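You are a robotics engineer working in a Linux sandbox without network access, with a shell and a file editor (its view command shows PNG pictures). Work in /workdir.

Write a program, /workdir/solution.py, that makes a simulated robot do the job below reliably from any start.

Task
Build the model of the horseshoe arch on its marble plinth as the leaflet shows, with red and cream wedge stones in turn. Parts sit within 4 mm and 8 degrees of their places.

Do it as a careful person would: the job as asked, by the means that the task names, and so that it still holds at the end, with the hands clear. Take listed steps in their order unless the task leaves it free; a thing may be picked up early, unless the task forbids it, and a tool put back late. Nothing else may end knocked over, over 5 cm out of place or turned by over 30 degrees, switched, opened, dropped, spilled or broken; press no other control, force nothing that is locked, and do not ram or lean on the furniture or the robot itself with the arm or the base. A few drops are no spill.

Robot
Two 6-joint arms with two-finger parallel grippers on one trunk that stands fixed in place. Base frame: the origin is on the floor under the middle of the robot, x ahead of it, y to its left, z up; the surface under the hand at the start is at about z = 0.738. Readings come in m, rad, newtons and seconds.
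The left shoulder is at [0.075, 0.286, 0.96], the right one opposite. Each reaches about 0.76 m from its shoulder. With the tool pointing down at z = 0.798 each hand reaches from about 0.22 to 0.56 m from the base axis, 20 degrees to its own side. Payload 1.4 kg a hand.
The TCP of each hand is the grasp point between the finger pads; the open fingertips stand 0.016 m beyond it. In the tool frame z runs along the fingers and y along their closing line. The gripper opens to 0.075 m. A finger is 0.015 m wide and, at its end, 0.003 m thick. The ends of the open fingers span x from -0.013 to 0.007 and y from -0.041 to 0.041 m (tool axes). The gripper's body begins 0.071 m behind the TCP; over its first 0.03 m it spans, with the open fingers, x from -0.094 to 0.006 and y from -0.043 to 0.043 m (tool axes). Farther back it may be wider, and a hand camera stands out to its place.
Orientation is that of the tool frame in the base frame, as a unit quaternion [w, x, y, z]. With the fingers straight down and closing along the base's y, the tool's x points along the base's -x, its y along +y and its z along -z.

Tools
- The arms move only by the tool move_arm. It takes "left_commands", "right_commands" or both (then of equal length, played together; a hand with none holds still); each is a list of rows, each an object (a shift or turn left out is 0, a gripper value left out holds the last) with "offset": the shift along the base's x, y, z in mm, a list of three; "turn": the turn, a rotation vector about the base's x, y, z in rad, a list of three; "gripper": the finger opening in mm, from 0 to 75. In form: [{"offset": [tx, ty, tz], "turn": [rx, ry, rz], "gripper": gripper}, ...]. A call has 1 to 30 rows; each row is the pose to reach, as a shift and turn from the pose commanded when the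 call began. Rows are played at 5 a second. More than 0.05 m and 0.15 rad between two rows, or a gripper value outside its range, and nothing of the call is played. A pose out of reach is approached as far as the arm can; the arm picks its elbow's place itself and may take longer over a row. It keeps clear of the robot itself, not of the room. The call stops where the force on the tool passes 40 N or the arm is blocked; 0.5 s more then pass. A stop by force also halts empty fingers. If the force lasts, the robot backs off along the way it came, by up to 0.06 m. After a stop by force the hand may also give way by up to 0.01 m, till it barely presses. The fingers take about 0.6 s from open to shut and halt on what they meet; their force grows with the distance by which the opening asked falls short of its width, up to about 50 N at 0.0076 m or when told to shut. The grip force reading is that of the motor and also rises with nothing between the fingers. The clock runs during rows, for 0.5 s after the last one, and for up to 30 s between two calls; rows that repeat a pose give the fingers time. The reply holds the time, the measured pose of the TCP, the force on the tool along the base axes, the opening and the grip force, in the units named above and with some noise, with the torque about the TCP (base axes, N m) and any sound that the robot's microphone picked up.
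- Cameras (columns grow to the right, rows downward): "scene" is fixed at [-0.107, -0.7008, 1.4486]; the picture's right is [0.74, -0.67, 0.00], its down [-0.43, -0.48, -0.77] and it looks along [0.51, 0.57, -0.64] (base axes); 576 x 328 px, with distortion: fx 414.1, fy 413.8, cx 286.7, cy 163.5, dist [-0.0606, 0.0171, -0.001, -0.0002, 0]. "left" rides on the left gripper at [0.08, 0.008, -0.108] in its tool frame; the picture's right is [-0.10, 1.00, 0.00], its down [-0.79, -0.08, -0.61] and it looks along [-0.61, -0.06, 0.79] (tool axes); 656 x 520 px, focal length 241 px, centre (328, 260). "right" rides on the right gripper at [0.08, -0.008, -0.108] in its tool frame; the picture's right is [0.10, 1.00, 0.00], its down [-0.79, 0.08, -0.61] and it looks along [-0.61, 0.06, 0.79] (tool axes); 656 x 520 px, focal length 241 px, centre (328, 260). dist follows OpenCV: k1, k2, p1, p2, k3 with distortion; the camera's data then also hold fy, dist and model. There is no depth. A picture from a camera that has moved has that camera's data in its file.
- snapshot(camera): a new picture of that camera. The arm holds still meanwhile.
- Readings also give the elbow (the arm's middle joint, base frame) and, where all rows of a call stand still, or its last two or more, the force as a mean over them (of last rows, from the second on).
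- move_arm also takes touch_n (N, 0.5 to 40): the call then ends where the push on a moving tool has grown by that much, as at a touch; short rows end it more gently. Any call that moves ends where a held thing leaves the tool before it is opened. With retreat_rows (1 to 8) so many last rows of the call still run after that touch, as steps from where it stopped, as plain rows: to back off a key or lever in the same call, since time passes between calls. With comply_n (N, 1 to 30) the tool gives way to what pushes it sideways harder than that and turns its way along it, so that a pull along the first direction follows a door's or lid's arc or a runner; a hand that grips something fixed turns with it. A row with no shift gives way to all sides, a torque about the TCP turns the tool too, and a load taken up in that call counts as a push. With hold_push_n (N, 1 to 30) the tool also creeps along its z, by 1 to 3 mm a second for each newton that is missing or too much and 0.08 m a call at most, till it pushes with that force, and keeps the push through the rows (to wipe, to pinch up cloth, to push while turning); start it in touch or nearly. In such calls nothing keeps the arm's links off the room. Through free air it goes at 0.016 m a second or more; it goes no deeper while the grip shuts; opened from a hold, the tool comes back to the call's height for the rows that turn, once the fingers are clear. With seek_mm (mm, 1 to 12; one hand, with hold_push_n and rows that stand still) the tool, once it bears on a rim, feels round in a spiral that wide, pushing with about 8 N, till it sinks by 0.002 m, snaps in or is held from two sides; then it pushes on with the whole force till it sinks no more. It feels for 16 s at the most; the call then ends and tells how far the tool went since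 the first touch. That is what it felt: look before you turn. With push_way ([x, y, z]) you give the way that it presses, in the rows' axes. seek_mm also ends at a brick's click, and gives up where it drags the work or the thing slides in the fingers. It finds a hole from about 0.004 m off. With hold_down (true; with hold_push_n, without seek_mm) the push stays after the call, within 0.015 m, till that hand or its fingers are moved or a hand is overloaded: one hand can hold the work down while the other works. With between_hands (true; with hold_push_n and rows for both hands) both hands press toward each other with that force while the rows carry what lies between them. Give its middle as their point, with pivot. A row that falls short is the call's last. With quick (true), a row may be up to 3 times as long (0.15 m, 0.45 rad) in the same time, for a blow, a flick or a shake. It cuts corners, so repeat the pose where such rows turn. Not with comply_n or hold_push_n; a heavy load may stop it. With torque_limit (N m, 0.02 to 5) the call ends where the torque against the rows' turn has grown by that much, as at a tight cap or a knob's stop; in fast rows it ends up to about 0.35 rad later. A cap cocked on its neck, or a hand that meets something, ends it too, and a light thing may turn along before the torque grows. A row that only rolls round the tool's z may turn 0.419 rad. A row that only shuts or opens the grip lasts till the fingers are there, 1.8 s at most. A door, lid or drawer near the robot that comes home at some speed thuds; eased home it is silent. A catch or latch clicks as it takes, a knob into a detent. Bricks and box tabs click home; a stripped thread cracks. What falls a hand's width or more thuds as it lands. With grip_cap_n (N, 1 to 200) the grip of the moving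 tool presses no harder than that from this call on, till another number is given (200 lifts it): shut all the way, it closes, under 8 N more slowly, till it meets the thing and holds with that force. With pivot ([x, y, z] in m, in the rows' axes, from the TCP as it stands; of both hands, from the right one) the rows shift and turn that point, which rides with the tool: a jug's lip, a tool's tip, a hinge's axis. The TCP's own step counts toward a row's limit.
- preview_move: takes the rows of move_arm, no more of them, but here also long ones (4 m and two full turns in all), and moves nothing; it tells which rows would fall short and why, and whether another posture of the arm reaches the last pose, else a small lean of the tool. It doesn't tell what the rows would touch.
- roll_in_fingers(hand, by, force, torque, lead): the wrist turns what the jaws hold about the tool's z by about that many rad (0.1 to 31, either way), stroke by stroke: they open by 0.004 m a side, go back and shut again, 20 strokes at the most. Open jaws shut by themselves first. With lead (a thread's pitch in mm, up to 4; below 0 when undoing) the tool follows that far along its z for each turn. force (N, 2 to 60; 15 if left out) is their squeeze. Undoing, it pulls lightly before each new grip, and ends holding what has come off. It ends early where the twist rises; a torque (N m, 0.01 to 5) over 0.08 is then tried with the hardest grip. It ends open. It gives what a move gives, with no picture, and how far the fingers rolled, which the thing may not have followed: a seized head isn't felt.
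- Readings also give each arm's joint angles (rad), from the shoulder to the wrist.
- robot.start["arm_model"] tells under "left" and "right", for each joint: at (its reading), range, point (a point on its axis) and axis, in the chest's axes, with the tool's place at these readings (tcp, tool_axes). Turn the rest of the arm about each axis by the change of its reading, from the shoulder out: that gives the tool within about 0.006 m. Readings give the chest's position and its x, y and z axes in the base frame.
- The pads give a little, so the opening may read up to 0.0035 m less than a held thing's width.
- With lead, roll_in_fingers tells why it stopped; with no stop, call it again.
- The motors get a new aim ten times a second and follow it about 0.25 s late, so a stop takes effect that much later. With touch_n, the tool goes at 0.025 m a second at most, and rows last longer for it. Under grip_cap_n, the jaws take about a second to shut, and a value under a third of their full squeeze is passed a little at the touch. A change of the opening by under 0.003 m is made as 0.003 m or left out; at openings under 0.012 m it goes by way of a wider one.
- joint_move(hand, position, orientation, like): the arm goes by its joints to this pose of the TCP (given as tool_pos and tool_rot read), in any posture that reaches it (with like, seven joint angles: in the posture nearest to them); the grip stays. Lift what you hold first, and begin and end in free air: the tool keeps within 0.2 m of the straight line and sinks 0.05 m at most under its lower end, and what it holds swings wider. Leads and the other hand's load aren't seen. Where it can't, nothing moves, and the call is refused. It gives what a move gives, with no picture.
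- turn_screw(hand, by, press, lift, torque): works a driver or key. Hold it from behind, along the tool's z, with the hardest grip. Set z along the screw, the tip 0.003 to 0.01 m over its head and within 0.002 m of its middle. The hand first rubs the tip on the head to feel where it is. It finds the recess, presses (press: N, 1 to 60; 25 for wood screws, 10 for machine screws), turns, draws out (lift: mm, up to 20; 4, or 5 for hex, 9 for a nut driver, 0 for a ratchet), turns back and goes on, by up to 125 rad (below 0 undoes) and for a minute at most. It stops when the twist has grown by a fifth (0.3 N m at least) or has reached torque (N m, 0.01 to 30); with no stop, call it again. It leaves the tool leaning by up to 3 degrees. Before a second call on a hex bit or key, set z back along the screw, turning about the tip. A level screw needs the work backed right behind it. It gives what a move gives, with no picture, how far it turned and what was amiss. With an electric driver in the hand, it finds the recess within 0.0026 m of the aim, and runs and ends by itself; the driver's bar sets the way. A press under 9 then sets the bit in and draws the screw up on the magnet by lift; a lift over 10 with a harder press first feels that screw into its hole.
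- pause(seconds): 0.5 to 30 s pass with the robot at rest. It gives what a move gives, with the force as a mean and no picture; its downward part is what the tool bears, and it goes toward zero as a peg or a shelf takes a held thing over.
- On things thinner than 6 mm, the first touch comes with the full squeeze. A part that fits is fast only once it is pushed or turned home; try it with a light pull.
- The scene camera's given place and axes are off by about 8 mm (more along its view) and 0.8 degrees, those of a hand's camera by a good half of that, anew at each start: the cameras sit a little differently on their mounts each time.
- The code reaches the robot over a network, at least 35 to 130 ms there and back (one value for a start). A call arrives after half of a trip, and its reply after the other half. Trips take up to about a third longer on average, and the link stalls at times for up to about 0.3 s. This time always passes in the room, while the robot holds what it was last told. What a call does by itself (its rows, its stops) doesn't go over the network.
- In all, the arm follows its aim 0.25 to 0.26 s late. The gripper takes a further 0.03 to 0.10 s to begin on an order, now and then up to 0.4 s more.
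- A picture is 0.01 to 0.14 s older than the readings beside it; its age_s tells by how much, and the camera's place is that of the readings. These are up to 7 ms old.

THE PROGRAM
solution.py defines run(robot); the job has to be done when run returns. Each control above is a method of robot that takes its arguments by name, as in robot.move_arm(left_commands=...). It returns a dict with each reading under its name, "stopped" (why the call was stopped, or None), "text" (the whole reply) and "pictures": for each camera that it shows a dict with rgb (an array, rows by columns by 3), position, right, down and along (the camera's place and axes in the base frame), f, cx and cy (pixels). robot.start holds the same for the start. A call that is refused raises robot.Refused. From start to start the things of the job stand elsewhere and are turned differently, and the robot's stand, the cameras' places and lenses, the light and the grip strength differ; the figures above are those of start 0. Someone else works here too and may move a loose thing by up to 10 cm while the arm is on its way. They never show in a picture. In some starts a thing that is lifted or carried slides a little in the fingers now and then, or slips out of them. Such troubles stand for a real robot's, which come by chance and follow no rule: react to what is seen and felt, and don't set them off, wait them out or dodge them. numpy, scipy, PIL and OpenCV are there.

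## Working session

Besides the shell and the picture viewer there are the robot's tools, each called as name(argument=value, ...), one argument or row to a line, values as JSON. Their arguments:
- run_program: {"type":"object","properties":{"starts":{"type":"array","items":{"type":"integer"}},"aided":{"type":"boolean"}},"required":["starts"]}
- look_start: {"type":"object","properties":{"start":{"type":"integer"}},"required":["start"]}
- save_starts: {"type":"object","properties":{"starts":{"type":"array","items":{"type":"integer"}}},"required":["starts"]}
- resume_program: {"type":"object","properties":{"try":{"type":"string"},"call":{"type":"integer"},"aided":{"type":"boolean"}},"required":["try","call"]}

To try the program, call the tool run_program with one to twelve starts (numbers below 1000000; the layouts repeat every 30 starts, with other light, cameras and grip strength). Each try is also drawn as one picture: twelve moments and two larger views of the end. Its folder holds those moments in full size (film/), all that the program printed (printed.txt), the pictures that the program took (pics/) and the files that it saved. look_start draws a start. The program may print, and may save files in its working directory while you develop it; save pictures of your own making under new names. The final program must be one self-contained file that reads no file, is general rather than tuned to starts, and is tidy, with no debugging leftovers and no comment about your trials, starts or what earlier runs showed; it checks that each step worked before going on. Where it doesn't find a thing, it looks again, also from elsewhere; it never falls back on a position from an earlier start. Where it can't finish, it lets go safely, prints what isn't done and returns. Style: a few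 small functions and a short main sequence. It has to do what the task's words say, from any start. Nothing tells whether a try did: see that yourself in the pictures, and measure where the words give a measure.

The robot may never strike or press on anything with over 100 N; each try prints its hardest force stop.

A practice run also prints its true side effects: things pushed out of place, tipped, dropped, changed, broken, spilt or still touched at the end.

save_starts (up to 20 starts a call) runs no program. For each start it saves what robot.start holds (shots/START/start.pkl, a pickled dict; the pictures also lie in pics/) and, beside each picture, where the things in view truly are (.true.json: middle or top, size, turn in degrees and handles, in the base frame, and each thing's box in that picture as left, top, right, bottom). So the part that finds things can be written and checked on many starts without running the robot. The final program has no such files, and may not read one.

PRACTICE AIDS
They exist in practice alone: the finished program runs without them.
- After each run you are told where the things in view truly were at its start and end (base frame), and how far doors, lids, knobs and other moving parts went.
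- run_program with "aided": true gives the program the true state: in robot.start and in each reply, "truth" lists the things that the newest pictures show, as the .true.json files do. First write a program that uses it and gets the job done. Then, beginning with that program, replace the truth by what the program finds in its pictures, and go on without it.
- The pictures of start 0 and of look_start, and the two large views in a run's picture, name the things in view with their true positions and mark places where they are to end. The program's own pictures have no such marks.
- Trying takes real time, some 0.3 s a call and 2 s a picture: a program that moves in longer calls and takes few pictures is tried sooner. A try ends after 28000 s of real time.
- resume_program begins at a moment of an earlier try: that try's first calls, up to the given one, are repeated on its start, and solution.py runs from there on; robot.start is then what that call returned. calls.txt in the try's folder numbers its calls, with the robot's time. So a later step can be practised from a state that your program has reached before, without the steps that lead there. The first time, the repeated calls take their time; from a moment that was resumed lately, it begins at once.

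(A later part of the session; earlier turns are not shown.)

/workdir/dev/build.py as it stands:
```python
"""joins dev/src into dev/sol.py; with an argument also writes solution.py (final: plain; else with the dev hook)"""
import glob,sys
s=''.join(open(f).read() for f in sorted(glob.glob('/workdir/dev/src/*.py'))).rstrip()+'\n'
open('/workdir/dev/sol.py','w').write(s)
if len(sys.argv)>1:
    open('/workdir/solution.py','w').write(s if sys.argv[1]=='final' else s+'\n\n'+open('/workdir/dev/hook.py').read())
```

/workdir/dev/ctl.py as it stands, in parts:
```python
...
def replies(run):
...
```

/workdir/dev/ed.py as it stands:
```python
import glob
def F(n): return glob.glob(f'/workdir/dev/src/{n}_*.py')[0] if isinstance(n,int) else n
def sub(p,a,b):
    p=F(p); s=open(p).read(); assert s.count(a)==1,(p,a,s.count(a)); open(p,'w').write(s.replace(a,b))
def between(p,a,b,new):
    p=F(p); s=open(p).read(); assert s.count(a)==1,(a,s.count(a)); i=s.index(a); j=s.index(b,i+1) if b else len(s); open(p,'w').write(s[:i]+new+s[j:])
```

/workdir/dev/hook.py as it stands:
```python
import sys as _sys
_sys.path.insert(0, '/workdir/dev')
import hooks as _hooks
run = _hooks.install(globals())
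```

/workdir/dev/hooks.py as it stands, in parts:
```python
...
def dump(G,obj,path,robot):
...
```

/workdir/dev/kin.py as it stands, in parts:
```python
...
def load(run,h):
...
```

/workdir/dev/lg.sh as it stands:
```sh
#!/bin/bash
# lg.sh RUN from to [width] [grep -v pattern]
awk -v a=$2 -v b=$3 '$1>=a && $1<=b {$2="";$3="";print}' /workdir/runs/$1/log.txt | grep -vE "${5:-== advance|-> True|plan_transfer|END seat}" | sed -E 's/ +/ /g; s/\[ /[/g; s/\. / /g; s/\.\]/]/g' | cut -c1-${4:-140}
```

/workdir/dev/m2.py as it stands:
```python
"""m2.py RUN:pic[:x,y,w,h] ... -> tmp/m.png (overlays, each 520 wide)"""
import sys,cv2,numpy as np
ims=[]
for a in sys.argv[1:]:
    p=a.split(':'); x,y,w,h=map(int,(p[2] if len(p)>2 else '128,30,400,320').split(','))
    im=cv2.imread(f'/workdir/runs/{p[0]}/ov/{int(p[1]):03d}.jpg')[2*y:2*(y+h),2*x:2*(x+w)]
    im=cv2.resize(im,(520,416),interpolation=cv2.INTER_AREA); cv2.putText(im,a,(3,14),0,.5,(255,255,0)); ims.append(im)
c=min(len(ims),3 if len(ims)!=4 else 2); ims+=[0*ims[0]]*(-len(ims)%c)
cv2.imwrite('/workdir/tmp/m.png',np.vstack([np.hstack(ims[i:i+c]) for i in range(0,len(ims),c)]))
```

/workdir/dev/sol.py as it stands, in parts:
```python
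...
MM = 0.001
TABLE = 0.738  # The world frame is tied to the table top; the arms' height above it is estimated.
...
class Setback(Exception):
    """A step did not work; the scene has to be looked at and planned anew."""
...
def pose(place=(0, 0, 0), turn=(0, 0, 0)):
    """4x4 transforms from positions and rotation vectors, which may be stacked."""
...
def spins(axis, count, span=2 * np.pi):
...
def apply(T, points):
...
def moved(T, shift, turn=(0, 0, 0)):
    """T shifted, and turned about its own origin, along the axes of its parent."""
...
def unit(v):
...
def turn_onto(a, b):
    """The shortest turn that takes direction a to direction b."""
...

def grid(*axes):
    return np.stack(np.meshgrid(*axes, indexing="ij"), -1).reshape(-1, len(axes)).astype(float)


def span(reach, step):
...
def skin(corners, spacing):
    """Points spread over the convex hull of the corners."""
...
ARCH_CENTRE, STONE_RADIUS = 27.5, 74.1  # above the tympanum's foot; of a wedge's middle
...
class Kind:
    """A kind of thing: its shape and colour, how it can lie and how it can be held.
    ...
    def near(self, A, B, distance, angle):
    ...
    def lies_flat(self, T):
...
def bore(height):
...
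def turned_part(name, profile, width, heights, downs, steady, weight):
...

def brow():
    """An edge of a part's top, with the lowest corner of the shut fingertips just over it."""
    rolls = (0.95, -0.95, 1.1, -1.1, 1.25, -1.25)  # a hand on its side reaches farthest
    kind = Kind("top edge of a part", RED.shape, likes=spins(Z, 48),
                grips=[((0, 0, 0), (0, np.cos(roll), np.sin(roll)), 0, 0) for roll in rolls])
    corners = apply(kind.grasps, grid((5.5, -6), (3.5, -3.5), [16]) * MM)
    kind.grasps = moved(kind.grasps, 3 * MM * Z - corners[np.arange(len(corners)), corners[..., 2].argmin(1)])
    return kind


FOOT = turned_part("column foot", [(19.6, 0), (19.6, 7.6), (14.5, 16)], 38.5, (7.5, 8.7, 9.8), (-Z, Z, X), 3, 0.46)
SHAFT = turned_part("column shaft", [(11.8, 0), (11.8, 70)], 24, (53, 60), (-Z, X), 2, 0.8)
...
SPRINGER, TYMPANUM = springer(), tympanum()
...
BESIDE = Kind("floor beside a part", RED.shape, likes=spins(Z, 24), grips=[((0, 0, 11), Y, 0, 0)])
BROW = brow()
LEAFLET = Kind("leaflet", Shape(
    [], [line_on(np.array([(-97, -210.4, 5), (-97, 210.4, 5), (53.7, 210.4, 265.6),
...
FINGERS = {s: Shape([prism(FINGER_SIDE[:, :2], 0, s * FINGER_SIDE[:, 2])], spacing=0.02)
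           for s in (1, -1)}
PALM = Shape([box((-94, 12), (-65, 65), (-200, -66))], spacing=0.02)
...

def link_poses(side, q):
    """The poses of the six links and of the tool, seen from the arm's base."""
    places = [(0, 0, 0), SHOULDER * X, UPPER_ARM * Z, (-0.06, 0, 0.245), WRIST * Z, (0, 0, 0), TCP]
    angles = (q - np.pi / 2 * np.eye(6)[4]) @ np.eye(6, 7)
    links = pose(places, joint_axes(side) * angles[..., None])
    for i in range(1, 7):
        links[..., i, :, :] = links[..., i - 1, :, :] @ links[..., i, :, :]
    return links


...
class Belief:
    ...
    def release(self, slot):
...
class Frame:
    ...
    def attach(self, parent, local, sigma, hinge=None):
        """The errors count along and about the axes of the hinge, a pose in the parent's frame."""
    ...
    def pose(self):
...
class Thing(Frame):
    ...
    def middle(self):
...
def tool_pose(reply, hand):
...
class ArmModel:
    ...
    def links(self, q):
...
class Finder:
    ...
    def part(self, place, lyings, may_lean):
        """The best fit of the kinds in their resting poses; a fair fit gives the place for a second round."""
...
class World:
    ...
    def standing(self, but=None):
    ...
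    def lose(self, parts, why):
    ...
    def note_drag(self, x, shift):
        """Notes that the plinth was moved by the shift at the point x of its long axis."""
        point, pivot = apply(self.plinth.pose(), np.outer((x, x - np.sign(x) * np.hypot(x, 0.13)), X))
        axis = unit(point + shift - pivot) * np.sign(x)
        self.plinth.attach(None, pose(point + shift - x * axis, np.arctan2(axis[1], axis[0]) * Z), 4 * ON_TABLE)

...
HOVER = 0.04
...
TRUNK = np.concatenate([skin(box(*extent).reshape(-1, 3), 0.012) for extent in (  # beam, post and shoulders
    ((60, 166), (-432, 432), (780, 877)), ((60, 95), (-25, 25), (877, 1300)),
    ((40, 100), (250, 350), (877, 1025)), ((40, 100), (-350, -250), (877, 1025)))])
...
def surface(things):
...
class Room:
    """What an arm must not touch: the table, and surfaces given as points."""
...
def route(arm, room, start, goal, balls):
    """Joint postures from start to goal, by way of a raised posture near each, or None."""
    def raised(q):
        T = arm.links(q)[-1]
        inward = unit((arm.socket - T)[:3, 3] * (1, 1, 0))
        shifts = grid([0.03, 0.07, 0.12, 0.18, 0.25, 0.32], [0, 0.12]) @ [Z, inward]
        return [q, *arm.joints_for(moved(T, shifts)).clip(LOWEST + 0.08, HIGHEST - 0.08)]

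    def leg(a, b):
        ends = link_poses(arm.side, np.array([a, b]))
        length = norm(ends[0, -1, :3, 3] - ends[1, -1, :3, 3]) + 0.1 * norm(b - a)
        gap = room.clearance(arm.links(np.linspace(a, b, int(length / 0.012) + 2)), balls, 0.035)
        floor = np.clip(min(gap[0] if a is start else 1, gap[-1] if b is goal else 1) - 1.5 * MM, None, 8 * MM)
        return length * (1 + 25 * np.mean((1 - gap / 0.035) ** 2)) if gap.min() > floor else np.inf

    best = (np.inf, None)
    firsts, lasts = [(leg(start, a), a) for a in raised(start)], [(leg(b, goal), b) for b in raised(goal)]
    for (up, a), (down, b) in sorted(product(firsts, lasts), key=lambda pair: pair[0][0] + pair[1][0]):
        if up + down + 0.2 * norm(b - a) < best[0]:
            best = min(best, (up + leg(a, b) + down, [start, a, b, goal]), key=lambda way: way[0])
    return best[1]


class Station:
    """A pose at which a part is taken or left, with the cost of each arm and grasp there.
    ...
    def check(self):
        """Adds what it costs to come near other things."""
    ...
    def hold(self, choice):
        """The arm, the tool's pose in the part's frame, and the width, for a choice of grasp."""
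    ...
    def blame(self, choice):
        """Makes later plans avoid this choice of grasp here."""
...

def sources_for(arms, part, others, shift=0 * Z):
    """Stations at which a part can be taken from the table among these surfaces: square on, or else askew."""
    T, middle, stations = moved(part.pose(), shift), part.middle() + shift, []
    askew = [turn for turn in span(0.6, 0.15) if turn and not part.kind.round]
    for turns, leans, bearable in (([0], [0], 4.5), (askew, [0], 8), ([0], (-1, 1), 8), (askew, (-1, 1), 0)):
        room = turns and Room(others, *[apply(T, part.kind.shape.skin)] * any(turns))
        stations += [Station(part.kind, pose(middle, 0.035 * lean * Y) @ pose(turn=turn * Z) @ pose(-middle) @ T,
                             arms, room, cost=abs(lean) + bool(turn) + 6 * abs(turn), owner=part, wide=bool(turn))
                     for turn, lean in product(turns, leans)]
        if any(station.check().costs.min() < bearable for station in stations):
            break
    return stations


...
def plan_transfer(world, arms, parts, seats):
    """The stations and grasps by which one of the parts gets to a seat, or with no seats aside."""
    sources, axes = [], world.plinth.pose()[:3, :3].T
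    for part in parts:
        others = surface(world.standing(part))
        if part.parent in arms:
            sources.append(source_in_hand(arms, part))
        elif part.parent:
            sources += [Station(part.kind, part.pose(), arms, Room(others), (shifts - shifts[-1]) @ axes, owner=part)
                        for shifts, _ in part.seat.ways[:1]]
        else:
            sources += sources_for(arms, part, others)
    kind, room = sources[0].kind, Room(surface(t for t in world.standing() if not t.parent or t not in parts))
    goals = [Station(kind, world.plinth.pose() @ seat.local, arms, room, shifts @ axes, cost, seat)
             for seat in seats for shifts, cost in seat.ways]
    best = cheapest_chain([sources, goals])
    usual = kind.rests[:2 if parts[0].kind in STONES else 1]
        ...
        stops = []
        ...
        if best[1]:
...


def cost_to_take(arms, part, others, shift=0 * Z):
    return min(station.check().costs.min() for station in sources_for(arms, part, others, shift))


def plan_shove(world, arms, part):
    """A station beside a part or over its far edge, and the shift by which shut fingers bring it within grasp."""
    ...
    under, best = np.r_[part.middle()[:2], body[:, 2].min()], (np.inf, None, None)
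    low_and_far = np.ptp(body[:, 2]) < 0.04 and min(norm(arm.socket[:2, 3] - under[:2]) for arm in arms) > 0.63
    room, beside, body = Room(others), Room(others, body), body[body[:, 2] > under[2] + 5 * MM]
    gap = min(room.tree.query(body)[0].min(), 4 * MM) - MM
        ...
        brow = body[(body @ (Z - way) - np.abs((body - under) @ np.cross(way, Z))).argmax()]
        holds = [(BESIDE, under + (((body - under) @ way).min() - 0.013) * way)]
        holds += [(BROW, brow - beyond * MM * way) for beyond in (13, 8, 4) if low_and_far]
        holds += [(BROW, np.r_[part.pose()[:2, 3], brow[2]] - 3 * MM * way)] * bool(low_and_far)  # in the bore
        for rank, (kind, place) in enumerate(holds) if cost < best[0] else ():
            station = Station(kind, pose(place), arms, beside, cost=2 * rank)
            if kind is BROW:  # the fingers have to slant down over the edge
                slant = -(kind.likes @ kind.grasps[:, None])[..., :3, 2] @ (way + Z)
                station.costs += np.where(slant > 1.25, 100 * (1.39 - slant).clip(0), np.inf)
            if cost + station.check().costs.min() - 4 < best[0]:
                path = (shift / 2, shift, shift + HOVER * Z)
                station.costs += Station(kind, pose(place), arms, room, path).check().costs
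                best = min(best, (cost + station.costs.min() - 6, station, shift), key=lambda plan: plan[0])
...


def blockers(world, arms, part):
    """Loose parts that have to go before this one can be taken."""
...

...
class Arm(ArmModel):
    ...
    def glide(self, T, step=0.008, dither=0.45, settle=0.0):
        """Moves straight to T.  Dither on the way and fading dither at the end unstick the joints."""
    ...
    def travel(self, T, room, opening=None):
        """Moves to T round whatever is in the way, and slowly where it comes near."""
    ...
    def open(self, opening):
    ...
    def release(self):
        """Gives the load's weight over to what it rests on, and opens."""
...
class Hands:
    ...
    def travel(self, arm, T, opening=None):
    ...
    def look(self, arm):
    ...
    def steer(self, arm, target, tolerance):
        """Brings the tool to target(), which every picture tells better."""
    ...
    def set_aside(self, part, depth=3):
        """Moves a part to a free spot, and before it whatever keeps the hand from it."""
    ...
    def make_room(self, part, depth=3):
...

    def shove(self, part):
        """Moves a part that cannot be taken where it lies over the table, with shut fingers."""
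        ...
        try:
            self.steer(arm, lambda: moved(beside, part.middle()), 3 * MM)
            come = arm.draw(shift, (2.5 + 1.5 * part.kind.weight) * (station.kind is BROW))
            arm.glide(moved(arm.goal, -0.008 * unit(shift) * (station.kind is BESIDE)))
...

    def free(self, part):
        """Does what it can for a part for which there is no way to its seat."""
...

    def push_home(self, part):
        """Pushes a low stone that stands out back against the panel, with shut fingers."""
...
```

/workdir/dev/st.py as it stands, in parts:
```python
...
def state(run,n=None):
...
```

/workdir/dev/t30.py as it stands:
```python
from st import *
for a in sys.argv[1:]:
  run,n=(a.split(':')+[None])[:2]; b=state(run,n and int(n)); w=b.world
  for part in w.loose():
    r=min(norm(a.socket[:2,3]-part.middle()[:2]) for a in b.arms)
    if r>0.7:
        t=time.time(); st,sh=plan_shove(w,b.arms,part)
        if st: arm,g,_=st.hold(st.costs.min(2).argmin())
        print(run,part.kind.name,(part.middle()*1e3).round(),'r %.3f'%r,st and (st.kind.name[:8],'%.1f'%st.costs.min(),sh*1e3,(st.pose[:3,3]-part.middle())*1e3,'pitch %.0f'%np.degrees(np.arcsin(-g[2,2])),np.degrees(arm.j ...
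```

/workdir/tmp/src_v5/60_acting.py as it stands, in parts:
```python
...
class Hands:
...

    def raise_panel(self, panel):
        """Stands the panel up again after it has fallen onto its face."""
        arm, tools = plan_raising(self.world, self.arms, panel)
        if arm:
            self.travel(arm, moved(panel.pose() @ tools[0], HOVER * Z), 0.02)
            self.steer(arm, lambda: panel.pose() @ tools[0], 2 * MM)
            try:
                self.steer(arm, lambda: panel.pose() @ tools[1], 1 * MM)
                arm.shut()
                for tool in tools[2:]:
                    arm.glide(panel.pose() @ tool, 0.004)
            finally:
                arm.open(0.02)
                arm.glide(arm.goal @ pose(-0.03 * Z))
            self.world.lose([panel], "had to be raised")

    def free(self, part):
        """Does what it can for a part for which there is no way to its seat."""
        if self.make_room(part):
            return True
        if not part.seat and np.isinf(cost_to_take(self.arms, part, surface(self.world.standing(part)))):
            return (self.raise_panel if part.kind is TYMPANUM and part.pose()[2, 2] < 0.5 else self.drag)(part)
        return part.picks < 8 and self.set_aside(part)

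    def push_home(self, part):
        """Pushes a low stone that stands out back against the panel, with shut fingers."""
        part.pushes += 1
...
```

```bash
cd /workdir/dev; export OMP_NUM_THREADS=1; python - <<'E'
from ed import *
between(20,'def brow():','FOOT = turned_part(','')
sub(20,'BROW = brow()\n','')
sub(20,'''def link_poses(side, q):''','''def hook(name, rolls, turns, needed, wanted):
    """A place for one corner of the shut fingertips, which hooks onto an edge there and draws it along x.

    The tips have to stand out from the fingers in the needed directions, and should in the wanted ones.
    Each is given by its degrees from straight up and round from x; the first picks the corner.
    """
    kind = Kind(name, PALM)
    tools = (spins(Z, turns)[:, None, None] @ pose(turn=np.outer(rolls, X))[:, None] @ spins(Y, 60)).reshape(-1, 4, 4)
    corners = np.concatenate([finger.corners for finger in FINGERS.values()])
    directions = Rotation.from_euler("yz", needed + wanted, degrees=True).apply(Z)
    foremost = corners[(apply(tools, corners) @ directions.T).argmax(1)]
    blunt = foremost[..., 2] < corners[:, 2].max()
    usable = ~blunt[:, :len(needed)].any(1)
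    kind.grasps, kind.costs = (tools @ pose(-foremost[:, 0]))[usable], 2.5 * blunt[usable].sum(1)
    kind.widths, kind.margins = np.zeros(usable.sum()), np.ones(usable.sum())
    return kind


BROW = hook("edge of a part's top", (0.95, -0.95, 1.1, -1.1, 1.25, -1.25), 48,  # a hand on its side reaches farthest
            [(173, 0), (180, 0)], [(170, 30), (170, -30), (167, 0), (164, 0)])
FLANGE = hook("underside of a flange", span(1.2, 0.24), 24, [(66, 0), (172, 180)], [(62, 20), (62, -20), (52, 0)])


def link_poses(side, q):''')
between(50,"            if kind is BROW:","            if cost + station.check()","")
between(50,"        holds = [(BESIDE","        for rank, (kind","""        holds = [(BESIDE, under + (((body - under) @ way).min() - 0.013) * way)]
        if low_and_far:
            bore_top = np.r_[part.pose()[:2, 3], brow[2]]
            holds += [(BROW, edge + (3 * Z - beyond * way) * MM)
                      for edge, beyond in ((brow, 13), (brow, 8), (brow, 4), (bore_top, 3))]
""")
sub(50,"station = Station(kind, pose(place), arms, beside,","station = Station(kind, facing(place, way), arms, beside,")
sub(50,"station.costs += Station(kind, pose(place), arms, room, path)","station.costs += Station(kind, station.pose, arms, room, path)")
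sub(50,"""    low_and_far = np.ptp(body[:, 2]) < 0.04 and min(norm(arm.socket[:2, 3] - under[:2]) for arm in arms) > 0.63
""","""    far_side = min(norm(arm.socket[:2, 3] - under[:2]) for arm in arms) + 2 * part.kind.shape.radius
    low_and_far = np.ptp(body[:, 2]) < 0.04 and far_side > 0.67
""")
sub(10,'''def grid(*axes):''','''def facing(place, way):
    """The upright pose at a place whose x axis runs along the way."""
    return pose(place, np.arctan2(way[1], way[0]) * Z)


def grid(*axes):''')
sub(40,"pose(point + shift - x * axis, np.arctan2(axis[1], axis[0]) * Z)","facing(point + shift - x * axis, axis)")
sub(50,'''def cost_to_take(arms, part, others, shift=0 * Z):
    return min(station.check().costs.min() for station in sources_for(arms, part, others, shift))
''','''def has_toppled(part):
    """Whether it is the panel and lies on a face, where the fingers cannot span it."""
    return part.kind is TYMPANUM and not part.parent and abs(part.pose()[2, 1]) > 0.7


def raised(panel, shift=0 * Z):
    """The pose in which the lying panel stands once it is swung up onto its foot."""
    hinge = facing(np.r_[panel.pose()[:2, 3], TABLE] + shift, -panel.pose()[:3, 2])
    return hinge @ pose(18.45 * MM * X, np.pi / 2 * Z)


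def swings_for(arms, panel, others, shift=0 * Z):
    """Stations whose shifts lead a fingertip under the lying panel's upper flange, and round its foot."""
    room, upright, stations = Room(others), raised(panel, shift), []
    hinge = upright @ pose(18.45 * MM * Y, -np.pi / 2 * Z)
    free = room.tree.query(apply(upright, TYMPANUM.shape.skin[::4]))[0].min() > 5 * MM
    flat = shift.any() or TYMPANUM.lies_flat(panel.pose())
    for around in span(0.5, 0.25):
        radius = np.hypot(ARCH_CENTRE + 55 * np.cos(around), 34.4) - 2
        arc = [np.array([-radius * np.cos(a), 55 * np.sin(around), radius * np.sin(a)]) * MM
               for a in np.linspace(0.28, 1.85, 8)]
        shifts = [arc[0] - 0.015 * X + HOVER * Z, arc[0] - 0.015 * X, *arc, arc[-1] + HOVER * Z]
        stations.append(Station(FLANGE, hinge, arms, room, shifts, 8 * around ** 2 if free and flat else np.inf))
    return stations


def cost_to_take(arms, part, others, shift=0 * Z):
    stations = (swings_for if has_toppled(part) else sources_for)(arms, part, others, shift)
    return min(station.check().costs.min() for station in stations)
''')
between(60,'    def shove(self, part):','        try:\n            self.steer(arm, lambda: moved(beside','''    def come_over(self, station, part):
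        """Brings shut fingers to a station at a loose part; gives the arm, and its pose there in the part's frame."""
        choice = station.costs.min(2).argmin()
        (arm, grasp, _), planned = station.hold(choice), part.pose()
        station.blame(choice)  # should it be needed again, another way is tried
        self.travel(arm, moved(station.pose @ grasp, station.shifts[0]), 1 * MM)
        self.look(arm)
        if part not in self.world.parts or not part.kind.near(planned, part.pose(), 0.008, 0.12):
            raise Setback(f"the {part.kind.name} is not where it was")
        return arm, station.pose @ grasp

    def shove(self, part):
        """Moves a part that cannot be taken where it lies over the table, with shut fingers."""
        (station, shift), middle = plan_shove(self.world, self.arms, part), part.middle()
        if not station:
            return False
        arm, beside = self.come_over(station, part)
''')
sub(60,"gives the arm, and its pose there in the part's frame.","gives the arm and the tool's pose for it.")
sub(60,"moved(beside, part.middle()), 3 * MM)","moved(beside, part.middle() - middle), 3 * MM)")
between(60,'    def free(self, part):','    def push_home','''    def raise_panel(self, panel):
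        """Swings the lying panel up onto its foot with a fingertip."""
        stations = swings_for(self.arms, panel, surface(self.world.standing(panel)))
        station, planned = min(stations, key=lambda station: station.check().costs.min()), panel.pose()
        if np.isinf(station.costs.min()):
            return False
        arm, T = self.come_over(station, panel)
        before, *arc = inv(planned) @ moved(T, station.shifts[1:-1])
        try:
            self.steer(arm, lambda: panel.pose() @ before, 1.5 * MM)
            for T in panel.pose() @ arc:
                arm.glide(T, 5 * MM)
        finally:
            arm.glide(moved(arm.goal, HOVER * Z), 4 * MM)
        panel.attach(None, raised(panel), 0)
        self.world.lose([panel], "had to be raised")

    def free(self, part):
        """Does what it can for a part for which there is no way to its seat."""
        if has_toppled(part) and self.raise_panel(part) or self.make_room(part):
            return True
        if not part.seat and np.isinf(cost_to_take(self.arms, part, surface(self.world.standing(part)))):
            return self.shove(part)
        return part.picks < 8 and self.set_aside(part)

''')
E
python build.py x; cat > t32.py <<'E'
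from st import *
print(len(BROW.grasps),len(FLANGE.grasps),np.unique(BROW.costs,return_counts=True),np.unique(FLANGE.costs,return_counts=True))
b=state('057_start314',409); w=b.world
for x,y in ((.3,0),(.35,.3),(.45,.3),(.55,.3),(.62,.3),(.7,.3),(.75,.3),(.62,0),(.5,.55)):
    row=[]; t=time.time()
    for a in range(0,360,30):
        p=Thing(w.belief,TYMPANUM,pose((x,y,0),np.radians(a)*Z)@TYMPANUM.rests[1],0)
        row.append((np.degrees(np.arctan2(-p.pose()[1,2],-p.pose()[0,2])),cost_to_take(b.arms,p,TRUNK))); w.belief.release(p.slot)
    print(x,y,' '.join('%5.1f'%c for a,c in sorted(row)),'%.1fs'%((time.time()-t)/12))
print([round(a) for a,c in sorted(row)])
E
python t32.py; python t30.py 057_start317 057_start322:249
```

```text
2322 153 (array([ 0. ,  2.5,  5. ,  7.5, 10. ]), array([1612,  246,  108,  300,   56])) (array([0. , 2.5, 5. , 7.5]), array([ 6, 28, 86, 33]))
0.3 0   8.1   5.3   inf   inf   inf   inf   inf   inf   inf   5.1   5.0   9.9 0.1s
0.35 0.3   inf  10.3   7.7   inf   inf   inf   9.3   6.4   3.0   8.3   inf   inf 0.1s
0.45 0.3   inf   5.8   2.0   1.9   2.5   6.9   2.8   1.9   2.0   5.7   inf   inf 0.1s
0.55 0.3   inf   7.0   2.1   2.0   1.9   2.0   1.9   2.0   2.1   7.0   inf   inf 0.1s
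0.62 0.3   inf   inf   4.9   2.0   2.0   2.0   1.9   2.0   4.9   inf   inf   inf 0.1s
0.7 0.3   inf   inf   9.1   4.9   2.1   2.1   2.1   4.7   8.9   inf   inf   inf 0.1s
0.75 0.3   inf   inf   inf   9.3   6.1   6.6   6.4   9.2   inf   inf   inf   inf 0.0s
0.62 0   inf   8.7   3.9   2.1   2.1   2.1   2.0   2.1   2.6   7.4   inf   inf 0.1s
0.5 0.55   inf   inf   7.1   2.1   2.0   1.9   2.0   1.9   2.0   2.2   7.2   inf 0.1s
[-150, -120, -90, -60, -30, 0, 30, 60, 90, 120, 150, 180]
057_start317 column foot [ 799. -287.  746.] r 0.739 ('edge of ', '30.1', array([-108.,    0.,    0.]), array([ 3.,  0., 11.]), 'pitch 27', array([  1.5,  87.2,  37.5,  -2.5,  79.3, -90. ])) 3s
057_start322 column foot [754. 125. 746.] r 0.716 ('edge of ', '6.8', array([-48.1,  48.1,   0. ]), array([ 19.7, -19.1,  11. ]), 'pitch 30', array([ 15.4,  80.1,  45.1,  -4.1, 108.2,  81.3])) 8s
057_start322 column foot [750.  -8. 746.] r 0.749 ('edge of ', '20.5', array([-41.3,  99.8,   0. ]), array([ 1.1, -2.8, 11. ]), 'pitch 34', array([  23.5,   89.9,   26.8,    6.4,   78.1, -110.5])) 15s
057_start322 column shaft [ 809. -270.  773.] r 0.749 None 1s
```

```bash
cd /workdir/dev; python - <<'E'
import json
c=json.load(open('cfg0.json')); c.update(states=[['057_start317',195],['057_start322',316],['057_start314',409]],more=1,span=200); json.dump(c,open('cfg.json','w'))
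E
```

```text
(no output)
```

resume_program(
  try="057_start314",
  call=409,
)

```text
start 314: the program ran to its end; ended at 899 s after 7 calls; force stops 0; side effects: none; picture: runs/068_start314/film.png
truly, at the start (base frame, m): marble plinth middle [0.499, -0.003, 0.827], turned -130.0 degrees; column foot middle [0.658, 0.335, 0.755], turned -80.0 degrees; column shaft middle [0.59, 0.241, 0.782], turned -42.0 degrees; column capital middle [0.658, 0.03, 0.759], turned -142.0 degrees; springer block middle [0.76, 0.379, 0.765], turned -39.0 degrees; column foot middle [0.564, -0.103, 0.755], turned 109.0 degrees; column shaft middle [0.427, 0.054, 0.782], turned 73.0 degrees; column capital middle [0.303, -0.263, 0.759], turned 77.0 degrees; springer block middle [0.389, -0.33, 0.765], turned 117.0 degrees; tympanum panel middle [0.75, 0.219, 0.791], turned -20.0 degrees; red wedge stone middle [0.485, 0.239, 0.759], turned -106.0 degrees; cream wedge stone middle [0.287, 0.007, 0.759], turned -124.0 degrees; red wedge stone middle [0.7, 0.116, 0.759], turned -127.0 degrees; cream wedge stone middle [0.341, -0.112, 0.759], turned -111.0 degrees; red wedge stone middle [0.391, 0.007, 0.759], turned -126.0 degrees; cream wedge stone middle [0.527, 0.161, 0.759], turned -132.0 degrees
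truly, at the end (base frame, m): marble plinth middle [0.462, 0.016, 0.827], turned -151.0 degrees; column foot middle [0.524, 0.051, 0.777], turned -101.0 degrees; column shaft middle [0.525, 0.051, 0.82], turned -72.0 degrees; column capital middle [0.525, 0.051, 0.867], turned -117.0 degrees; springer block middle [0.522, 0.05, 0.897], turned 29.0 degrees; column foot middle [0.4, -0.018, 0.777], turned 131.0 degrees; column shaft middle [0.4, -0.019, 0.82], turned 55.0 degrees; column capital middle [0.399, -0.019, 0.867], turned 36.0 degrees; springer block middle [0.403, -0.017, 0.897], turned -151.0 degrees; tympanum panel middle [0.694, 0.272, 0.765], turned -62.0 degrees; red wedge stone middle [0.485, 0.239, 0.759], turned -106.0 degrees; cream wedge stone middle [0.287, 0.007, 0.759], turned -124.0 degrees; red wedge stone middle [0.7, 0.116, 0.759], turned -127.0 degrees; cream wedge stone middle [0.341, -0.112, 0.759], turned -111.0 degrees; red wedge stone middle [0.429, -0.238, 0.759], turned -121.0 degrees; cream wedge stone middle [0.527, 0.161, 0.759], turned -132.0 degrees
0 setbacks; calls 416 pics 3 cpu 17 MB 217 real 625; Not in place: tympanum panel, red wedge stone, red wedge stone, cream wedge stone, cream wedge stone, red wedge stone, red wedge stone, cream wedge stone, cream wedge stone, red wedge stone
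```

```bash
cd /workdir/dev; r=$(ls ../runs | tail -1); echo $r; ./lg.sh $r 409 600 130 | grep -v -E "END|look_at|PRINT|blockers|make_room" | head -50
```

```text
068_start314
411 pic1 l off [0.2 1.7 -6.2] [-1 8 -6] w50.6 n18 mar 0.76/0.1 spr 0.67/0.4 cre 0.83/0.6
413 pic2 l off [-1 -0.1 0.8] [11 0 4] w50.6 n18 mar 0.80/0.2 red 0.83/0.3 tym 0.83/1.0
413 inspect [springer[410 -16] springer[528 52]]
415 pic3 l off [1.8 2.4 -2 ] [3 0 8] w50.6 n18 mar 0.67/0.4 spr 0.82/1.0 cap 0.58/0.5
415 arch s6[0.2,-0.,,0.2]0m74 s7[-0.4,-0.1,-0.2]0m81
415 -> [[] []]
415 free tympanum[699 275]
415 raise_panel tympanum[699 275]
415 -> False
415 -> []
415 -> False
415 shove tympanum[699 275]
415 -> False
415 -> False
```

```bash
cd /workdir/dev; export OMP_NUM_THREADS=1; python - <<'E'
from ed import *
sub(50,"def sources_for(arms, part, others, shift=0 * Z):","def sources_for(arms, part, others, T):")
sub(50,'"""Stations at which a part can be taken from the table among these surfaces: square on, or else askew."""','"""Stations at which a part can be taken from pose T among these surfaces: square on, or else askew."""')
sub(50,"T, middle, stations = moved(part.pose(), shift), part.middle() + shift, []","middle, stations = apply(T, part.kind.shape.middle), []")
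sub(50,"sources += sources_for(arms, part, others)","sources += sources_for(arms, part, others, part.pose())")
between(50,"def raised(panel, shift","def blockers(",'''def raised(T):
    """The pose in which the panel stands once it is swung up from pose T onto its foot."""
    return facing(np.r_[T[:2, 3], TABLE], -T[:3, 2]) @ pose(18.45 * MM * X, np.pi / 2 * Z)


def swings_for(arms, panel, others, T):
    """Stations whose shifts lead a fingertip under the upper flange of the panel at pose T, and round its foot."""
    room, hinge, stations = Room(others), raised(T) @ pose(18.45 * MM * Y, -np.pi / 2 * Z), []
    free = room.tree.query(apply(raised(T), panel.kind.shape.skin[::4]))[0].min() > 5 * MM
    for around in span(0.5, 0.25):
        radius = np.hypot(ARCH_CENTRE + 55 * np.cos(around), 34.4) - 2
        arc = [np.array([-radius * np.cos(a), 55 * np.sin(around), radius * np.sin(a)]) * MM
               for a in np.linspace(0.28, 1.85, 8)]
        shifts = np.array([arc[0] - 0.015 * X + HOVER * Z, arc[0] - 0.015 * X, *arc, arc[-1] + HOVER * Z])
        stations.append(Station(FLANGE, hinge, arms, room, shifts @ hinge[:3, :3].T, 8 * around ** 2 if free else np.inf))
    return stations


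def cost_to_take(arms, part, others, T=None):
    stations = (swings_for if has_toppled(part) else sources_for)(arms, part, others, part.pose() if T is None else T)
    return min(station.check().costs.min() for station in stations)


def shoved(part, shift, lever):
    """Roughly the pose of a part after a push by the shift, so far to the left of its middle."""
    share = 1 / (1 + (lever / 0.036) ** 2)
    turn = -share * norm(shift) * lever / 0.036 ** 2
    return pose(part.middle() + share * shift, turn * Z) @ pose(-part.middle()) @ part.pose()


def holds_for(arms, part, way, lever):
    """Places from which shut fingers can move a part that way: beside it, over its far edge, or in its bore."""
    body = apply(part.pose(), part.kind.shape.skin)
    under = np.r_[part.middle()[:2], body[:, 2].min()] + lever * np.cross(Z, way)
    body = body[body[:, 2] > under[2] + 5 * MM]
    brow = body[(body @ (Z - way) - np.abs((body - under) @ np.cross(way, Z))).argmax()]
    far_side = min(norm(arm.socket[:2, 3] - under[:2]) for arm in arms) + 2 * part.kind.shape.radius
    holds = [(BESIDE, under + (((body - under) @ way).min() - 0.013) * way)]
    if body[:, 2].max() < under[2] + 0.04 and far_side > 0.67 and not lever:
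        holds += [(BROW, edge + (3 * Z - beyond * way) * MM)
                  for edge, beyond in ((brow, 13), (brow, 8), (brow, 4), (np.r_[part.pose()[:2, 3], brow[2]], 3))]
    return holds


def plan_shove(world, arms, part):
    """A station at a part, and the shift by which shut fingers bring the part within grasp from there."""
    others, body = surface(world.standing(part)), apply(part.pose(), part.kind.shape.skin)
    room, beside, body = Room(others), Room(others, body), body[body[:, 2] > body[:, 2].min() + 5 * MM]
    gap, best = min(room.tree.query(body)[0].min(), 4 * MM) - MM, (np.inf, None, None)
    pushes = [(way, 0) for way in spins(Z, 16)[:, :3, 0]]
    pushes += [(raised(part.pose())[:3, 1], lever) for lever in (0.038, -0.038) if has_toppled(part)]  # these turn it
    for length, (way, lever) in product((0.03, 0.06, 0.1, 0.14), pushes):
        shift = min(length, 0.06 if lever else 1) * way
        motion = shoved(part, shift, lever) @ inv(part.pose())
        inside = world.inside(np.array([part.middle(), apply(motion, part.middle())]))
        if 60 * length > best[0] or inside[1] < min(inside[0], 0) - abs(lever) or room.tree.query(
                np.linspace(body, apply(motion, body), 12)[:, ::4])[0].min() < gap:
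            continue
        cost = 60 * length + cost_to_take(arms, part, others, shoved(part, 0.8 * length * way, lever))
        shift += 0.008 * way
        for rank, (kind, place) in enumerate(holds_for(arms, part, way, lever)) if cost < best[0] else ():
            station = Station(kind, facing(place, way), arms, beside, cost=2 * rank)
            if cost + station.check().costs.min() - 4 < best[0]:
                path = (shift / 2, shift, shift + HOVER * Z)
                station.costs += Station(kind, station.pose, arms, room, path).check().costs
                best = min(best, (cost + station.costs.min() - 6, station, shift), key=lambda plan: plan[0])
    return best[1:]


''')
sub(60,"""        stations = swings_for(self.arms, panel, surface(self.world.standing(panel)))
        station, planned = min(stations, key=lambda station: station.check().costs.min()), panel.pose()
        if np.isinf(station.costs.min()):
""","""        planned = panel.pose()
        station = min(swings_for(self.arms, panel, surface(self.world.standing(panel)), planned),
                      key=lambda station: station.check().costs.min())
        if np.isinf(station.costs.min()) or not panel.kind.lies_flat(planned):
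""")
sub(60,"raised(panel), 0)","raised(planned), 0)")
sub(60,"""        if has_toppled(part) and self.raise_panel(part) or self.make_room(part):
""","""        if has_toppled(part):
            return self.raise_panel(part) or self.make_room(part) or self.shove(part)
        if self.make_room(part):
""")
sub(50,"""    def raised(q):
        T = arm.links(q)[-1]""","""    def lifted(q):
        T = arm.links(q)[-1]""")
sub(50,"for a in raised(start)], [(leg(b, goal), b) for b in raised(goal)]","for a in lifted(start)], [(leg(b, goal), b) for b in lifted(goal)]")
E
python build.py x; cat > t33.py <<'E'
from st import *
b=state('057_start314',409); w=b.world
def lying(x,y,a): 
    T=TYMPANUM.rests[1]; return pose((x,y,0),(np.radians(a)-np.arctan2(-T[1,2],-T[0,2]))*Z)@T
if __name__=='__main__':
  p=Thing(w.belief,TYMPANUM,lying(.699,.275,-152),0); w.parts.append(p)
  t=time.time(); st,sh=plan_shove(w,b.arms,p); print(st.kind.name,st.costs.min(),(st.pose[:3,3]-p.middle())*1e3,sh*1e3,time.time()-t)
E
python t33.py
```

```text
floor beside a part 7.0527563 [-32.8 -60.5 -18.4] [60.  31.9  0. ] 12.443538904190063
```

resume_program(
  try="057_start314",
  call=409,
)

```text
start 314: the program ran to its end; ended at 952 s after 27 calls; force stops 0; side effects: none; picture: runs/069_start314/film.png
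truly, at the start (base frame, m): marble plinth middle [0.499, -0.003, 0.827], turned -130.0 degrees; column foot middle [0.658, 0.335, 0.755], turned -80.0 degrees; column shaft middle [0.59, 0.241, 0.782], turned -42.0 degrees; column capital middle [0.658, 0.03, 0.759], turned -142.0 degrees; springer block middle [0.76, 0.379, 0.765], turned -39.0 degrees; column foot middle [0.564, -0.103, 0.755], turned 109.0 degrees; column shaft middle [0.427, 0.054, 0.782], turned 73.0 degrees; column capital middle [0.303, -0.263, 0.759], turned 77.0 degrees; springer block middle [0.389, -0.33, 0.765], turned 117.0 degrees; tympanum panel middle [0.75, 0.219, 0.791], turned -20.0 degrees; red wedge stone middle [0.485, 0.239, 0.759], turned -106.0 degrees; cream wedge stone middle [0.287, 0.007, 0.759], turned -124.0 degrees; red wedge stone middle [0.7, 0.116, 0.759], turned -127.0 degrees; cream wedge stone middle [0.341, -0.112, 0.759], turned -111.0 degrees; red wedge stone middle [0.391, 0.007, 0.759], turned -126.0 degrees; cream wedge stone middle [0.527, 0.161, 0.759], turned -132.0 degrees
truly, at the end (base frame, m): marble plinth middle [0.462, 0.016, 0.827], turned -151.0 degrees; column foot middle [0.524, 0.051, 0.777], turned -101.0 degrees; column shaft middle [0.525, 0.051, 0.82], turned -72.0 degrees; column capital middle [0.525, 0.051, 0.867], turned -117.0 degrees; springer block middle [0.522, 0.05, 0.897], turned 29.0 degrees; column foot middle [0.4, -0.018, 0.777], turned 131.0 degrees; column shaft middle [0.4, -0.019, 0.82], turned 55.0 degrees; column capital middle [0.399, -0.019, 0.867], turned 36.0 degrees; springer block middle [0.403, -0.017, 0.897], turned -151.0 degrees; tympanum panel middle [0.728, 0.306, 0.765], turned -39.0 degrees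; red wedge stone middle [0.485, 0.239, 0.759], turned -106.0 degrees; cream wedge stone middle [0.287, 0.007, 0.759], turned -124.0 degrees; red wedge stone middle [0.7, 0.116, 0.759], turned -127.0 degrees; cream wedge stone middle [0.341, -0.112, 0.759], turned -111.0 degrees; red wedge stone middle [0.429, -0.238, 0.759], turned -121.0 degrees; cream wedge stone middle [0.527, 0.161, 0.759], turned -132.0 degrees
1 setbacks; calls 436 pics 8 cpu 37 MB 364 real 82; Not in place: tympanum panel, red wedge stone, red wedge stone, cream wedge stone, cream wedge stone, red wedge stone, red wedge stone, cream wedge stone, cream wedge stone, red wedge stone
```

```bash
cd /workdir/dev; r=$(ls ../runs | tail -1); echo $r; ./lg.sh $r 415 600 130 | grep -v -E "END|look_at|PRINT|blockers|make_room|-> |inspect| arch " | head -50
```

```text
069_start314
415 pic3 l off [1.5 2.3 -1.4] [4 5 9] w50.6 n18 mar 0.67/0.4 spr 0.80/1.0 cap 0.59/0.5
415 free tympanum[699 275]
415 raise_panel tympanum[699 275]
415 shove tympanum[699 275]
417 pic4 l off [1.3 -3.6 4.8] [-5 -6 -9] w0.0 n18 mar 0.53/0.1 tym 0.75/0.9 red 0.79/1.0
419 pic5 l off [-0.4 0.2 0.4] [-1 -1 -1] w0.0 n18 mar 0.34/0.1 tym 0.62/0.8 red 0.87/0.8
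429 forget tympanum[761 304]
429 !! SETBACK the tympanum panel had to be shoved
431 pic6 l off [0.7 -1.6 -2.4] [-3 -3 -10] w0.0 n18 tym 0.92/1.0 red 0.80/1.0
433 pic7 l off [1.6 1.6 -4.2] [5 10 7] w0.0 n18 mar 0.83/0.1 tym 0.81/1.0 cre 0.84/0.6
435 pic8 l off [1.4 1.8 -1.6] [2 7 11] w0.0 n18 mar 0.68/0.4 spr 0.80/1.0 cap 0.59/0.5
435 free tympanum[733 309]
435 raise_panel tympanum[733 309]
435 shove tympanum[733 309]
```

```bash
cd /workdir/dev; export OMP_NUM_THREADS=1; python - <<'E'
from ed import *
sub(50,"(lever / 0.036) ** 2)","(lever / 0.058) ** 2)")
sub(50,"lever / 0.036 ** 2","lever / 0.058 ** 2")
sub(50,'''def holds_for(arms''','''def cost_after_shove(arms, part, others, T):
    """The cost to take a part at pose T.  The lying panel may need more shoves, till its top faces an arm."""
    rays = [(apply(T, part.kind.shape.middle) - arm.socket[:3, 3]) * (1, 1, 0) for arm in arms]
    shoves = [40 * norm(turn_onto(ray, -T[:3, 2])) + 1500 * (norm(ray) - 0.52) ** 2 for ray in rays]
    return min(cost_to_take(arms, part, others, T), 20 + min(shoves) if has_toppled(part) else np.inf)


def holds_for(arms''')
sub(50,"""        shift = min(length, 0.06 if lever else 1) * way
        motion = shoved(part, shift, lever) @ inv(part.pose())
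""","""        motion, shift = shoved(part, length * way, lever) @ inv(part.pose()), (length + 0.008) * way
""")
sub(50,"        shift += 0.008 * way\n","")
sub(50,"cost_to_take(arms, part, others, shoved(","cost_after_shove(arms, part, others, shoved(")
sub(50," - abs(lever) or room"," or room")
E
python build.py x; python t33.py; python - <<'E'
import json
c=json.load(open('cfg.json')); c.update(span=400); json.dump(c,open('cfg.json','w'))
E
```

```text
edge of a part's top 6.010159 [53.1 22.  21.4] [-99.8 -41.3   0. ] 38.35412669181824
```

resume_program(
  try="057_start314",
  call=409,
)

```text
start 314: the program ran to its end; ended at 1262 s after 156 calls; force stops 0; side effects: none; picture: runs/070_start314/film.png
truly, at the start (base frame, m): marble plinth middle [0.499, -0.003, 0.827], turned -130.0 degrees; column foot middle [0.658, 0.335, 0.755], turned -80.0 degrees; column shaft middle [0.59, 0.241, 0.782], turned -42.0 degrees; column capital middle [0.658, 0.03, 0.759], turned -142.0 degrees; springer block middle [0.76, 0.379, 0.765], turned -39.0 degrees; column foot middle [0.564, -0.103, 0.755], turned 109.0 degrees; column shaft middle [0.427, 0.054, 0.782], turned 73.0 degrees; column capital middle [0.303, -0.263, 0.759], turned 77.0 degrees; springer block middle [0.389, -0.33, 0.765], turned 117.0 degrees; tympanum panel middle [0.75, 0.219, 0.791], turned -20.0 degrees; red wedge stone middle [0.485, 0.239, 0.759], turned -106.0 degrees; cream wedge stone middle [0.287, 0.007, 0.759], turned -124.0 degrees; red wedge stone middle [0.7, 0.116, 0.759], turned -127.0 degrees; cream wedge stone middle [0.341, -0.112, 0.759], turned -111.0 degrees; red wedge stone middle [0.391, 0.007, 0.759], turned -126.0 degrees; cream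 wedge stone middle [0.527, 0.161, 0.759], turned -132.0 degrees
truly, at the end (base frame, m): marble plinth middle [0.462, 0.016, 0.827], turned -151.0 degrees; column foot middle [0.525, 0.051, 0.777], turned -101.0 degrees; column shaft middle [0.525, 0.051, 0.82], turned -72.0 degrees; column capital middle [0.525, 0.051, 0.867], turned -117.0 degrees; springer block middle [0.521, 0.05, 0.897], turned 30.0 degrees; column foot middle [0.4, -0.018, 0.777], turned 131.0 degrees; column shaft middle [0.4, -0.019, 0.82], turned 55.0 degrees; column capital middle [0.399, -0.019, 0.867], turned 36.0 degrees; springer block middle [0.403, -0.017, 0.897], turned -151.0 degrees; tympanum panel middle [0.462, 0.016, 0.931], turned 29.0 degrees; red wedge stone middle [0.485, 0.239, 0.759], turned -106.0 degrees; red wedge stone middle [0.7, 0.116, 0.759], turned -127.0 degrees; cream wedge stone middle [0.341, -0.112, 0.759], turned -111.0 degrees; red wedge stone middle [0.429, -0.238, 0.759], turned -121.0 degrees; cream wedge stone middle [0.527, 0.161, 0.759], turned -132.0 degrees; red wedge stone middle [0.389, -0.159, 0.759], turned -143.0 degrees
6 setbacks; calls 565 pics 43 cpu 152 MB 367 real 383; stopped by dev
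```

```bash
cd /workdir/dev; r=$(ls ../runs | tail -1); echo $r; ./lg.sh $r 415 900 130 | grep -v -E "END|look_at|PRINT|blockers|make_room|-> |inspect| arch |forget|free|spr 0" | head -50
```

```text
070_start314
415 raise_panel tympanum[699 275]
415 shove tympanum[699 275]
417 pic4 l off [0.3 -5.3 1.6] [-8 7 -9] w0.0 n18 tym 0.81/0.8
419 pic5 l off [-0.5 -0.2 -0.8] [-1 3 -2] w0.0 n18 tym 0.85/0.6
433 !! SETBACK the tympanum panel had to be shoved
435 pic6 l off [-0.6 -0.2 -4 ] [7 9 -11] w0.0 n18 mar 0.78/0.4 red 0.73/1.0 tym 1.06/1.0
439 raise_panel tympanum[604 244]
439 shove tympanum[604 244]
441 pic9 l off [0.6 0.7 4.5] [-5 -9 1] w0.0 n18 mar 0.61/0.3 cre 0.74/1.0 tym 0.79/1.0
443 pic10 l off [-1.8 0.1 -1.7] [3 3 0] w0.0 n18 mar 0.40/0.2 cre 0.75/1.0 tym 0.71/0.8
456 !! SETBACK the tympanum panel had to be shoved
458 pic11 l off [0.1 -1.9 -3.9] [-0 0 -10] w0.0 n18 mar 0.73/0.1 tym 0.94/1.0 cre 0.89/0.5
462 raise_panel tympanum[644 299]
462 shove tympanum[644 299]
464 pic14 l off [2 2.3 5.6] [1 -9 3] w0.0 n18 tym 0.77/0.9 red 0.90/1.0
466 pic15 l off [-0.6 0.9 -1.5] [2 2 -0] w0.0 n18 tym 0.74/0.8 red 0.92/1.0
476 !! SETBACK the tympanum panel had to be shoved
478 pic16 l off [2.1 -1.6 -3.3] [-2 -6 -7] w0.0 n18 tym 0.99/1.0 cre 0.92/0.3
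480 pic17 l off [0.8 -1.1 2.8] [11 -7 7] w0.0 n18 mar 0.74/0.2 tym 0.93/1.0 red 0.83/0.4
482 raise_panel tympanum[646 341]
484 pic19 l off [-0.1 -2 1.8] [3 -0 1] w0.0 n18 tym 0.93/0.8
486 pic20 l off [-1.5 -2 -1.7] [0 2 3] w0.0 n18 tym 0.97/0.8
488 pic21 l off [-0.1 -2 -0.7] [5 -2 1] w0.0 n18 tym 0.95/0.8
497 !! SETBACK the tympanum panel had to be raised
501 pic23 l off [-1 0.4 1.4] [8 -2 -0] w0.0 n18 mar 0.71/0.2 tym 0.90/1.0 red 0.83/0.4
503 raise_panel tympanum[647 316]
505 pic25 l off [1.3 -0.3 4.7] [10 -6 1] w0.0 n18 tym 0.93/1.0 red 0.78/1.0
507 pic26 l off [0.6 -0.1 1.6] [5 -6 -2] w0.0 n18 tym 1.00/0.9 red 0.89/0.2
516 !! SETBACK the tympanum panel had to be raised
520 pic28 l off [-0.9 -0.7 1 ] [8 -3 0] w0.0 n18 mar 0.74/0.2 tym 0.87/1.0 red 0.79/0.4
522 raise_panel tympanum[648 301]
524 pic30 l off [0.3 0 2.4] [7 -4 2] w0.0 n18 tym 0.92/1.0 red 0.73/0.9
526 pic31 l off [-0 -0.7 -0.3] [-1 5 -0] w0.0 n18 tym 0.90/0.9 red 0.83/0.4
535 !! SETBACK the tympanum panel had to be raised
537 pic32 l off [2.1 2.4 -1.4] [-6 2 3] w0.0 n18 mar 0.78/0.2 red 0.84/0.3 tym 0.92/1.0
541 pick St(tympanum [667 221 738]) 52 left tilt 48 grip [0 0 58] w37 cost 1.9 q [12 56 73 9 108 20]
543 pic35 l off [1.7 1 5.1] [2 -5 2] w51.0 n18 tym 1.02/0.8 red 0.81/1.0
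546 pic36 l off [-0.2 -0.1 -0.8] [1 0 -2] w51.0 n18 tym 0.87/1.0 red 0.82/1.0
549 pic37 l off [-0.8 0.9 -7.7] [5 12 2] w37.0 n18 tym 0.95/0.9 red 0.83/1.0 load [-0.3 -0.1 0.2 -1.3 -7 -2.3]
549 place St(tympanum [468 18 878]) 180 left tilt 48 grip [-0.1 -0.1 57 ] w37 cost 4.1 q [46 40 63 64 135 71]
553 advance_to left [0 0 20] [0 0 1000] 0.0035
555 advance_to left [0 0 0] [0 0 1000] 0.0025
```

```bash
cd /workdir/dev; export OMP_NUM_THREADS=1; python rp.py 070_start314 489 497; python rp.py 070_start314 508 516;  python rp.py 070_start314 527 535; python m2.py 070_start314:21 070_start314:26 070_start314:31; python - <<'E'
from st import *
st,L=replies('070_start314')
corners = np.concatenate([finger.corners for finger in FINGERS.values()])
for n0,n1 in ((489,496),(508,515),(527,534)):
    r0,r1=[next(l[3] for l in L if l[0]==n) for n in (n0,n1)]
    T=tool_pose(r0,'left'); way=unit((tool_pose(r1,'left')-T)[:3,3]*(1,1,0))
    P=corners@T[:3,:3].T
    print('pitch %.0f'%np.degrees(np.arcsin(-T[2,2])),'axes in way frame',facing(0*Z,way)[:3,:3].T@T[:3,:3],'slope',min(a for a in range(30,90) if corners[(P@(way*np.sin(np.radians(a))+Z*np.cos(np.radians(a)))).argmax(),2]>0.015))
E
```

```text
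489 l 4 cmd [  1 -15   0] got [  0 -15  -4] at [630 391 772] F [ 2  2 -1] w0.0  
490 l 5 cmd [ 1 -8 18] got [-1 -5 15] at [629 386 788] F [ 2  2 -1] w0.0  
491 l 5 cmd [  1 -11  16] got [  2 -10  16] at [630 376 803] F [ 0  0 -2] w0.0  
492 l 5 cmd [  1 -15  13] got [  3 -18  17] at [633 358 820] F [ 2  1 -1] w0.0  
493 l 5 cmd [  1 -17   9] got [  1 -16   9] at [634 342 829] F [ 3  2 -1] w0.0  
494 l 5 cmd [  1 -19   5] got [  0 -19   5] at [634 323 834] F [-8 -2  1] w0.0  
495 l 5 cmd [  1 -20   1] got [  3 -20   1] at [637 304 836] F [ 5  2 -1] w0.0  
496 l 5 cmd [  1 -19  -3] got [  1 -19  -2] at [638 284 833] F [ 9  4 -3] w0.0  
497 l 12 cmd [ 0  0 40] got [ 0 -2 35] at [638 283 868] F [-1 -1 -1] w0.0  
508 l 4 cmd [  1 -15   0] got [ -1 -15  -6] at [621 367 774] F [ 4  2 -2] w0.0  
509 l 5 cmd [ 1 -7 18] got [-1 -6 13] at [620 361 787] F [ 7  4 -3] w0.0  
510 l 5 cmd [  1 -11  16] got [  4 -12  18] at [624 349 806] F [ 7  4 -2] w0.0  
511 l 5 cmd [  1 -14  13] got [  1 -14  13] at [625 335 819] F [1 2 0] w0.0  
512 l 5 cmd [  2 -17   9] got [  2 -16   9] at [626 318 828] F [ 3  1 -1] w0.0  
513 l 5 cmd [  2 -18   5] got [  1 -19   6] at [628 300 834] F [-6 -3  0] w0.0  
514 l 5 cmd [  2 -19   1] got [  3 -20   0] at [631 280 834] F [ 3  2 -1] w0.0  
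515 l 5 cmd [  2 -19  -3] got [  0 -18  -3] at [631 262 831] F [ 3  1 -1] w0.0  
516 l 12 cmd [ 0  0 40] got [ 2 -1 37] at [633 260 868] F [1 0 0] w0.0  
527 l 4 cmd [  3 -14   1] got [  1 -15  -5] at [619 350 772] F [ 2  2 -2] w0.0  
528 l 5 cmd [ 1 -7 18] got [ 0 -6 13] at [618 344 785] F [-6 -2  0] w0.0  
529 l 5 cmd [  2 -11  16] got [  3 -10  19] at [621 335 804] F [-11  -4   1] w0.0  
530 l 5 cmd [  3 -14  13] got [  3 -15  11] at [624 320 815] F [1 3 0] w0.0  
531 l 5 cmd [  3 -17   9] got [  3 -17  12] at [627 303 827] F [ 1  0 -1] w0.0  
532 l 5 cmd [  3 -18   5] got [  3 -18   5] at [630 286 832] F [3 2 0] w0.0  
533 l 5 cmd [  3 -19   1] got [  5 -19   7] at [636 267 839] F [-1  0  0] w0.0  
534 l 5 cmd [  3 -19  -3] got [  4 -22   1] at [640 245 840] F [-10  -2   3] w0.0  
535 l 12 cmd [ 0  0 40] got [-1  1 30] at [639 245 870] F [ 1  1 -1] w0.0  
pitch 35 axes in way frame [[ 0.8 -0.3  0.5]
 [-0.6 -0.5  0.6]
 [ 0.1 -0.8 -0.6]] slope 64
pitch 25 axes in way frame [[ 0.3 -0.5  0.8]
 [-0.9  0.1  0.5]
 [-0.3 -0.8 -0.4]] slope 51
pitch 28 axes in way frame [[ 0.2 -0.5  0.8]
 [-0.9  0.1  0.4]
 [-0.3 -0.8 -0.5]] slope 51
```

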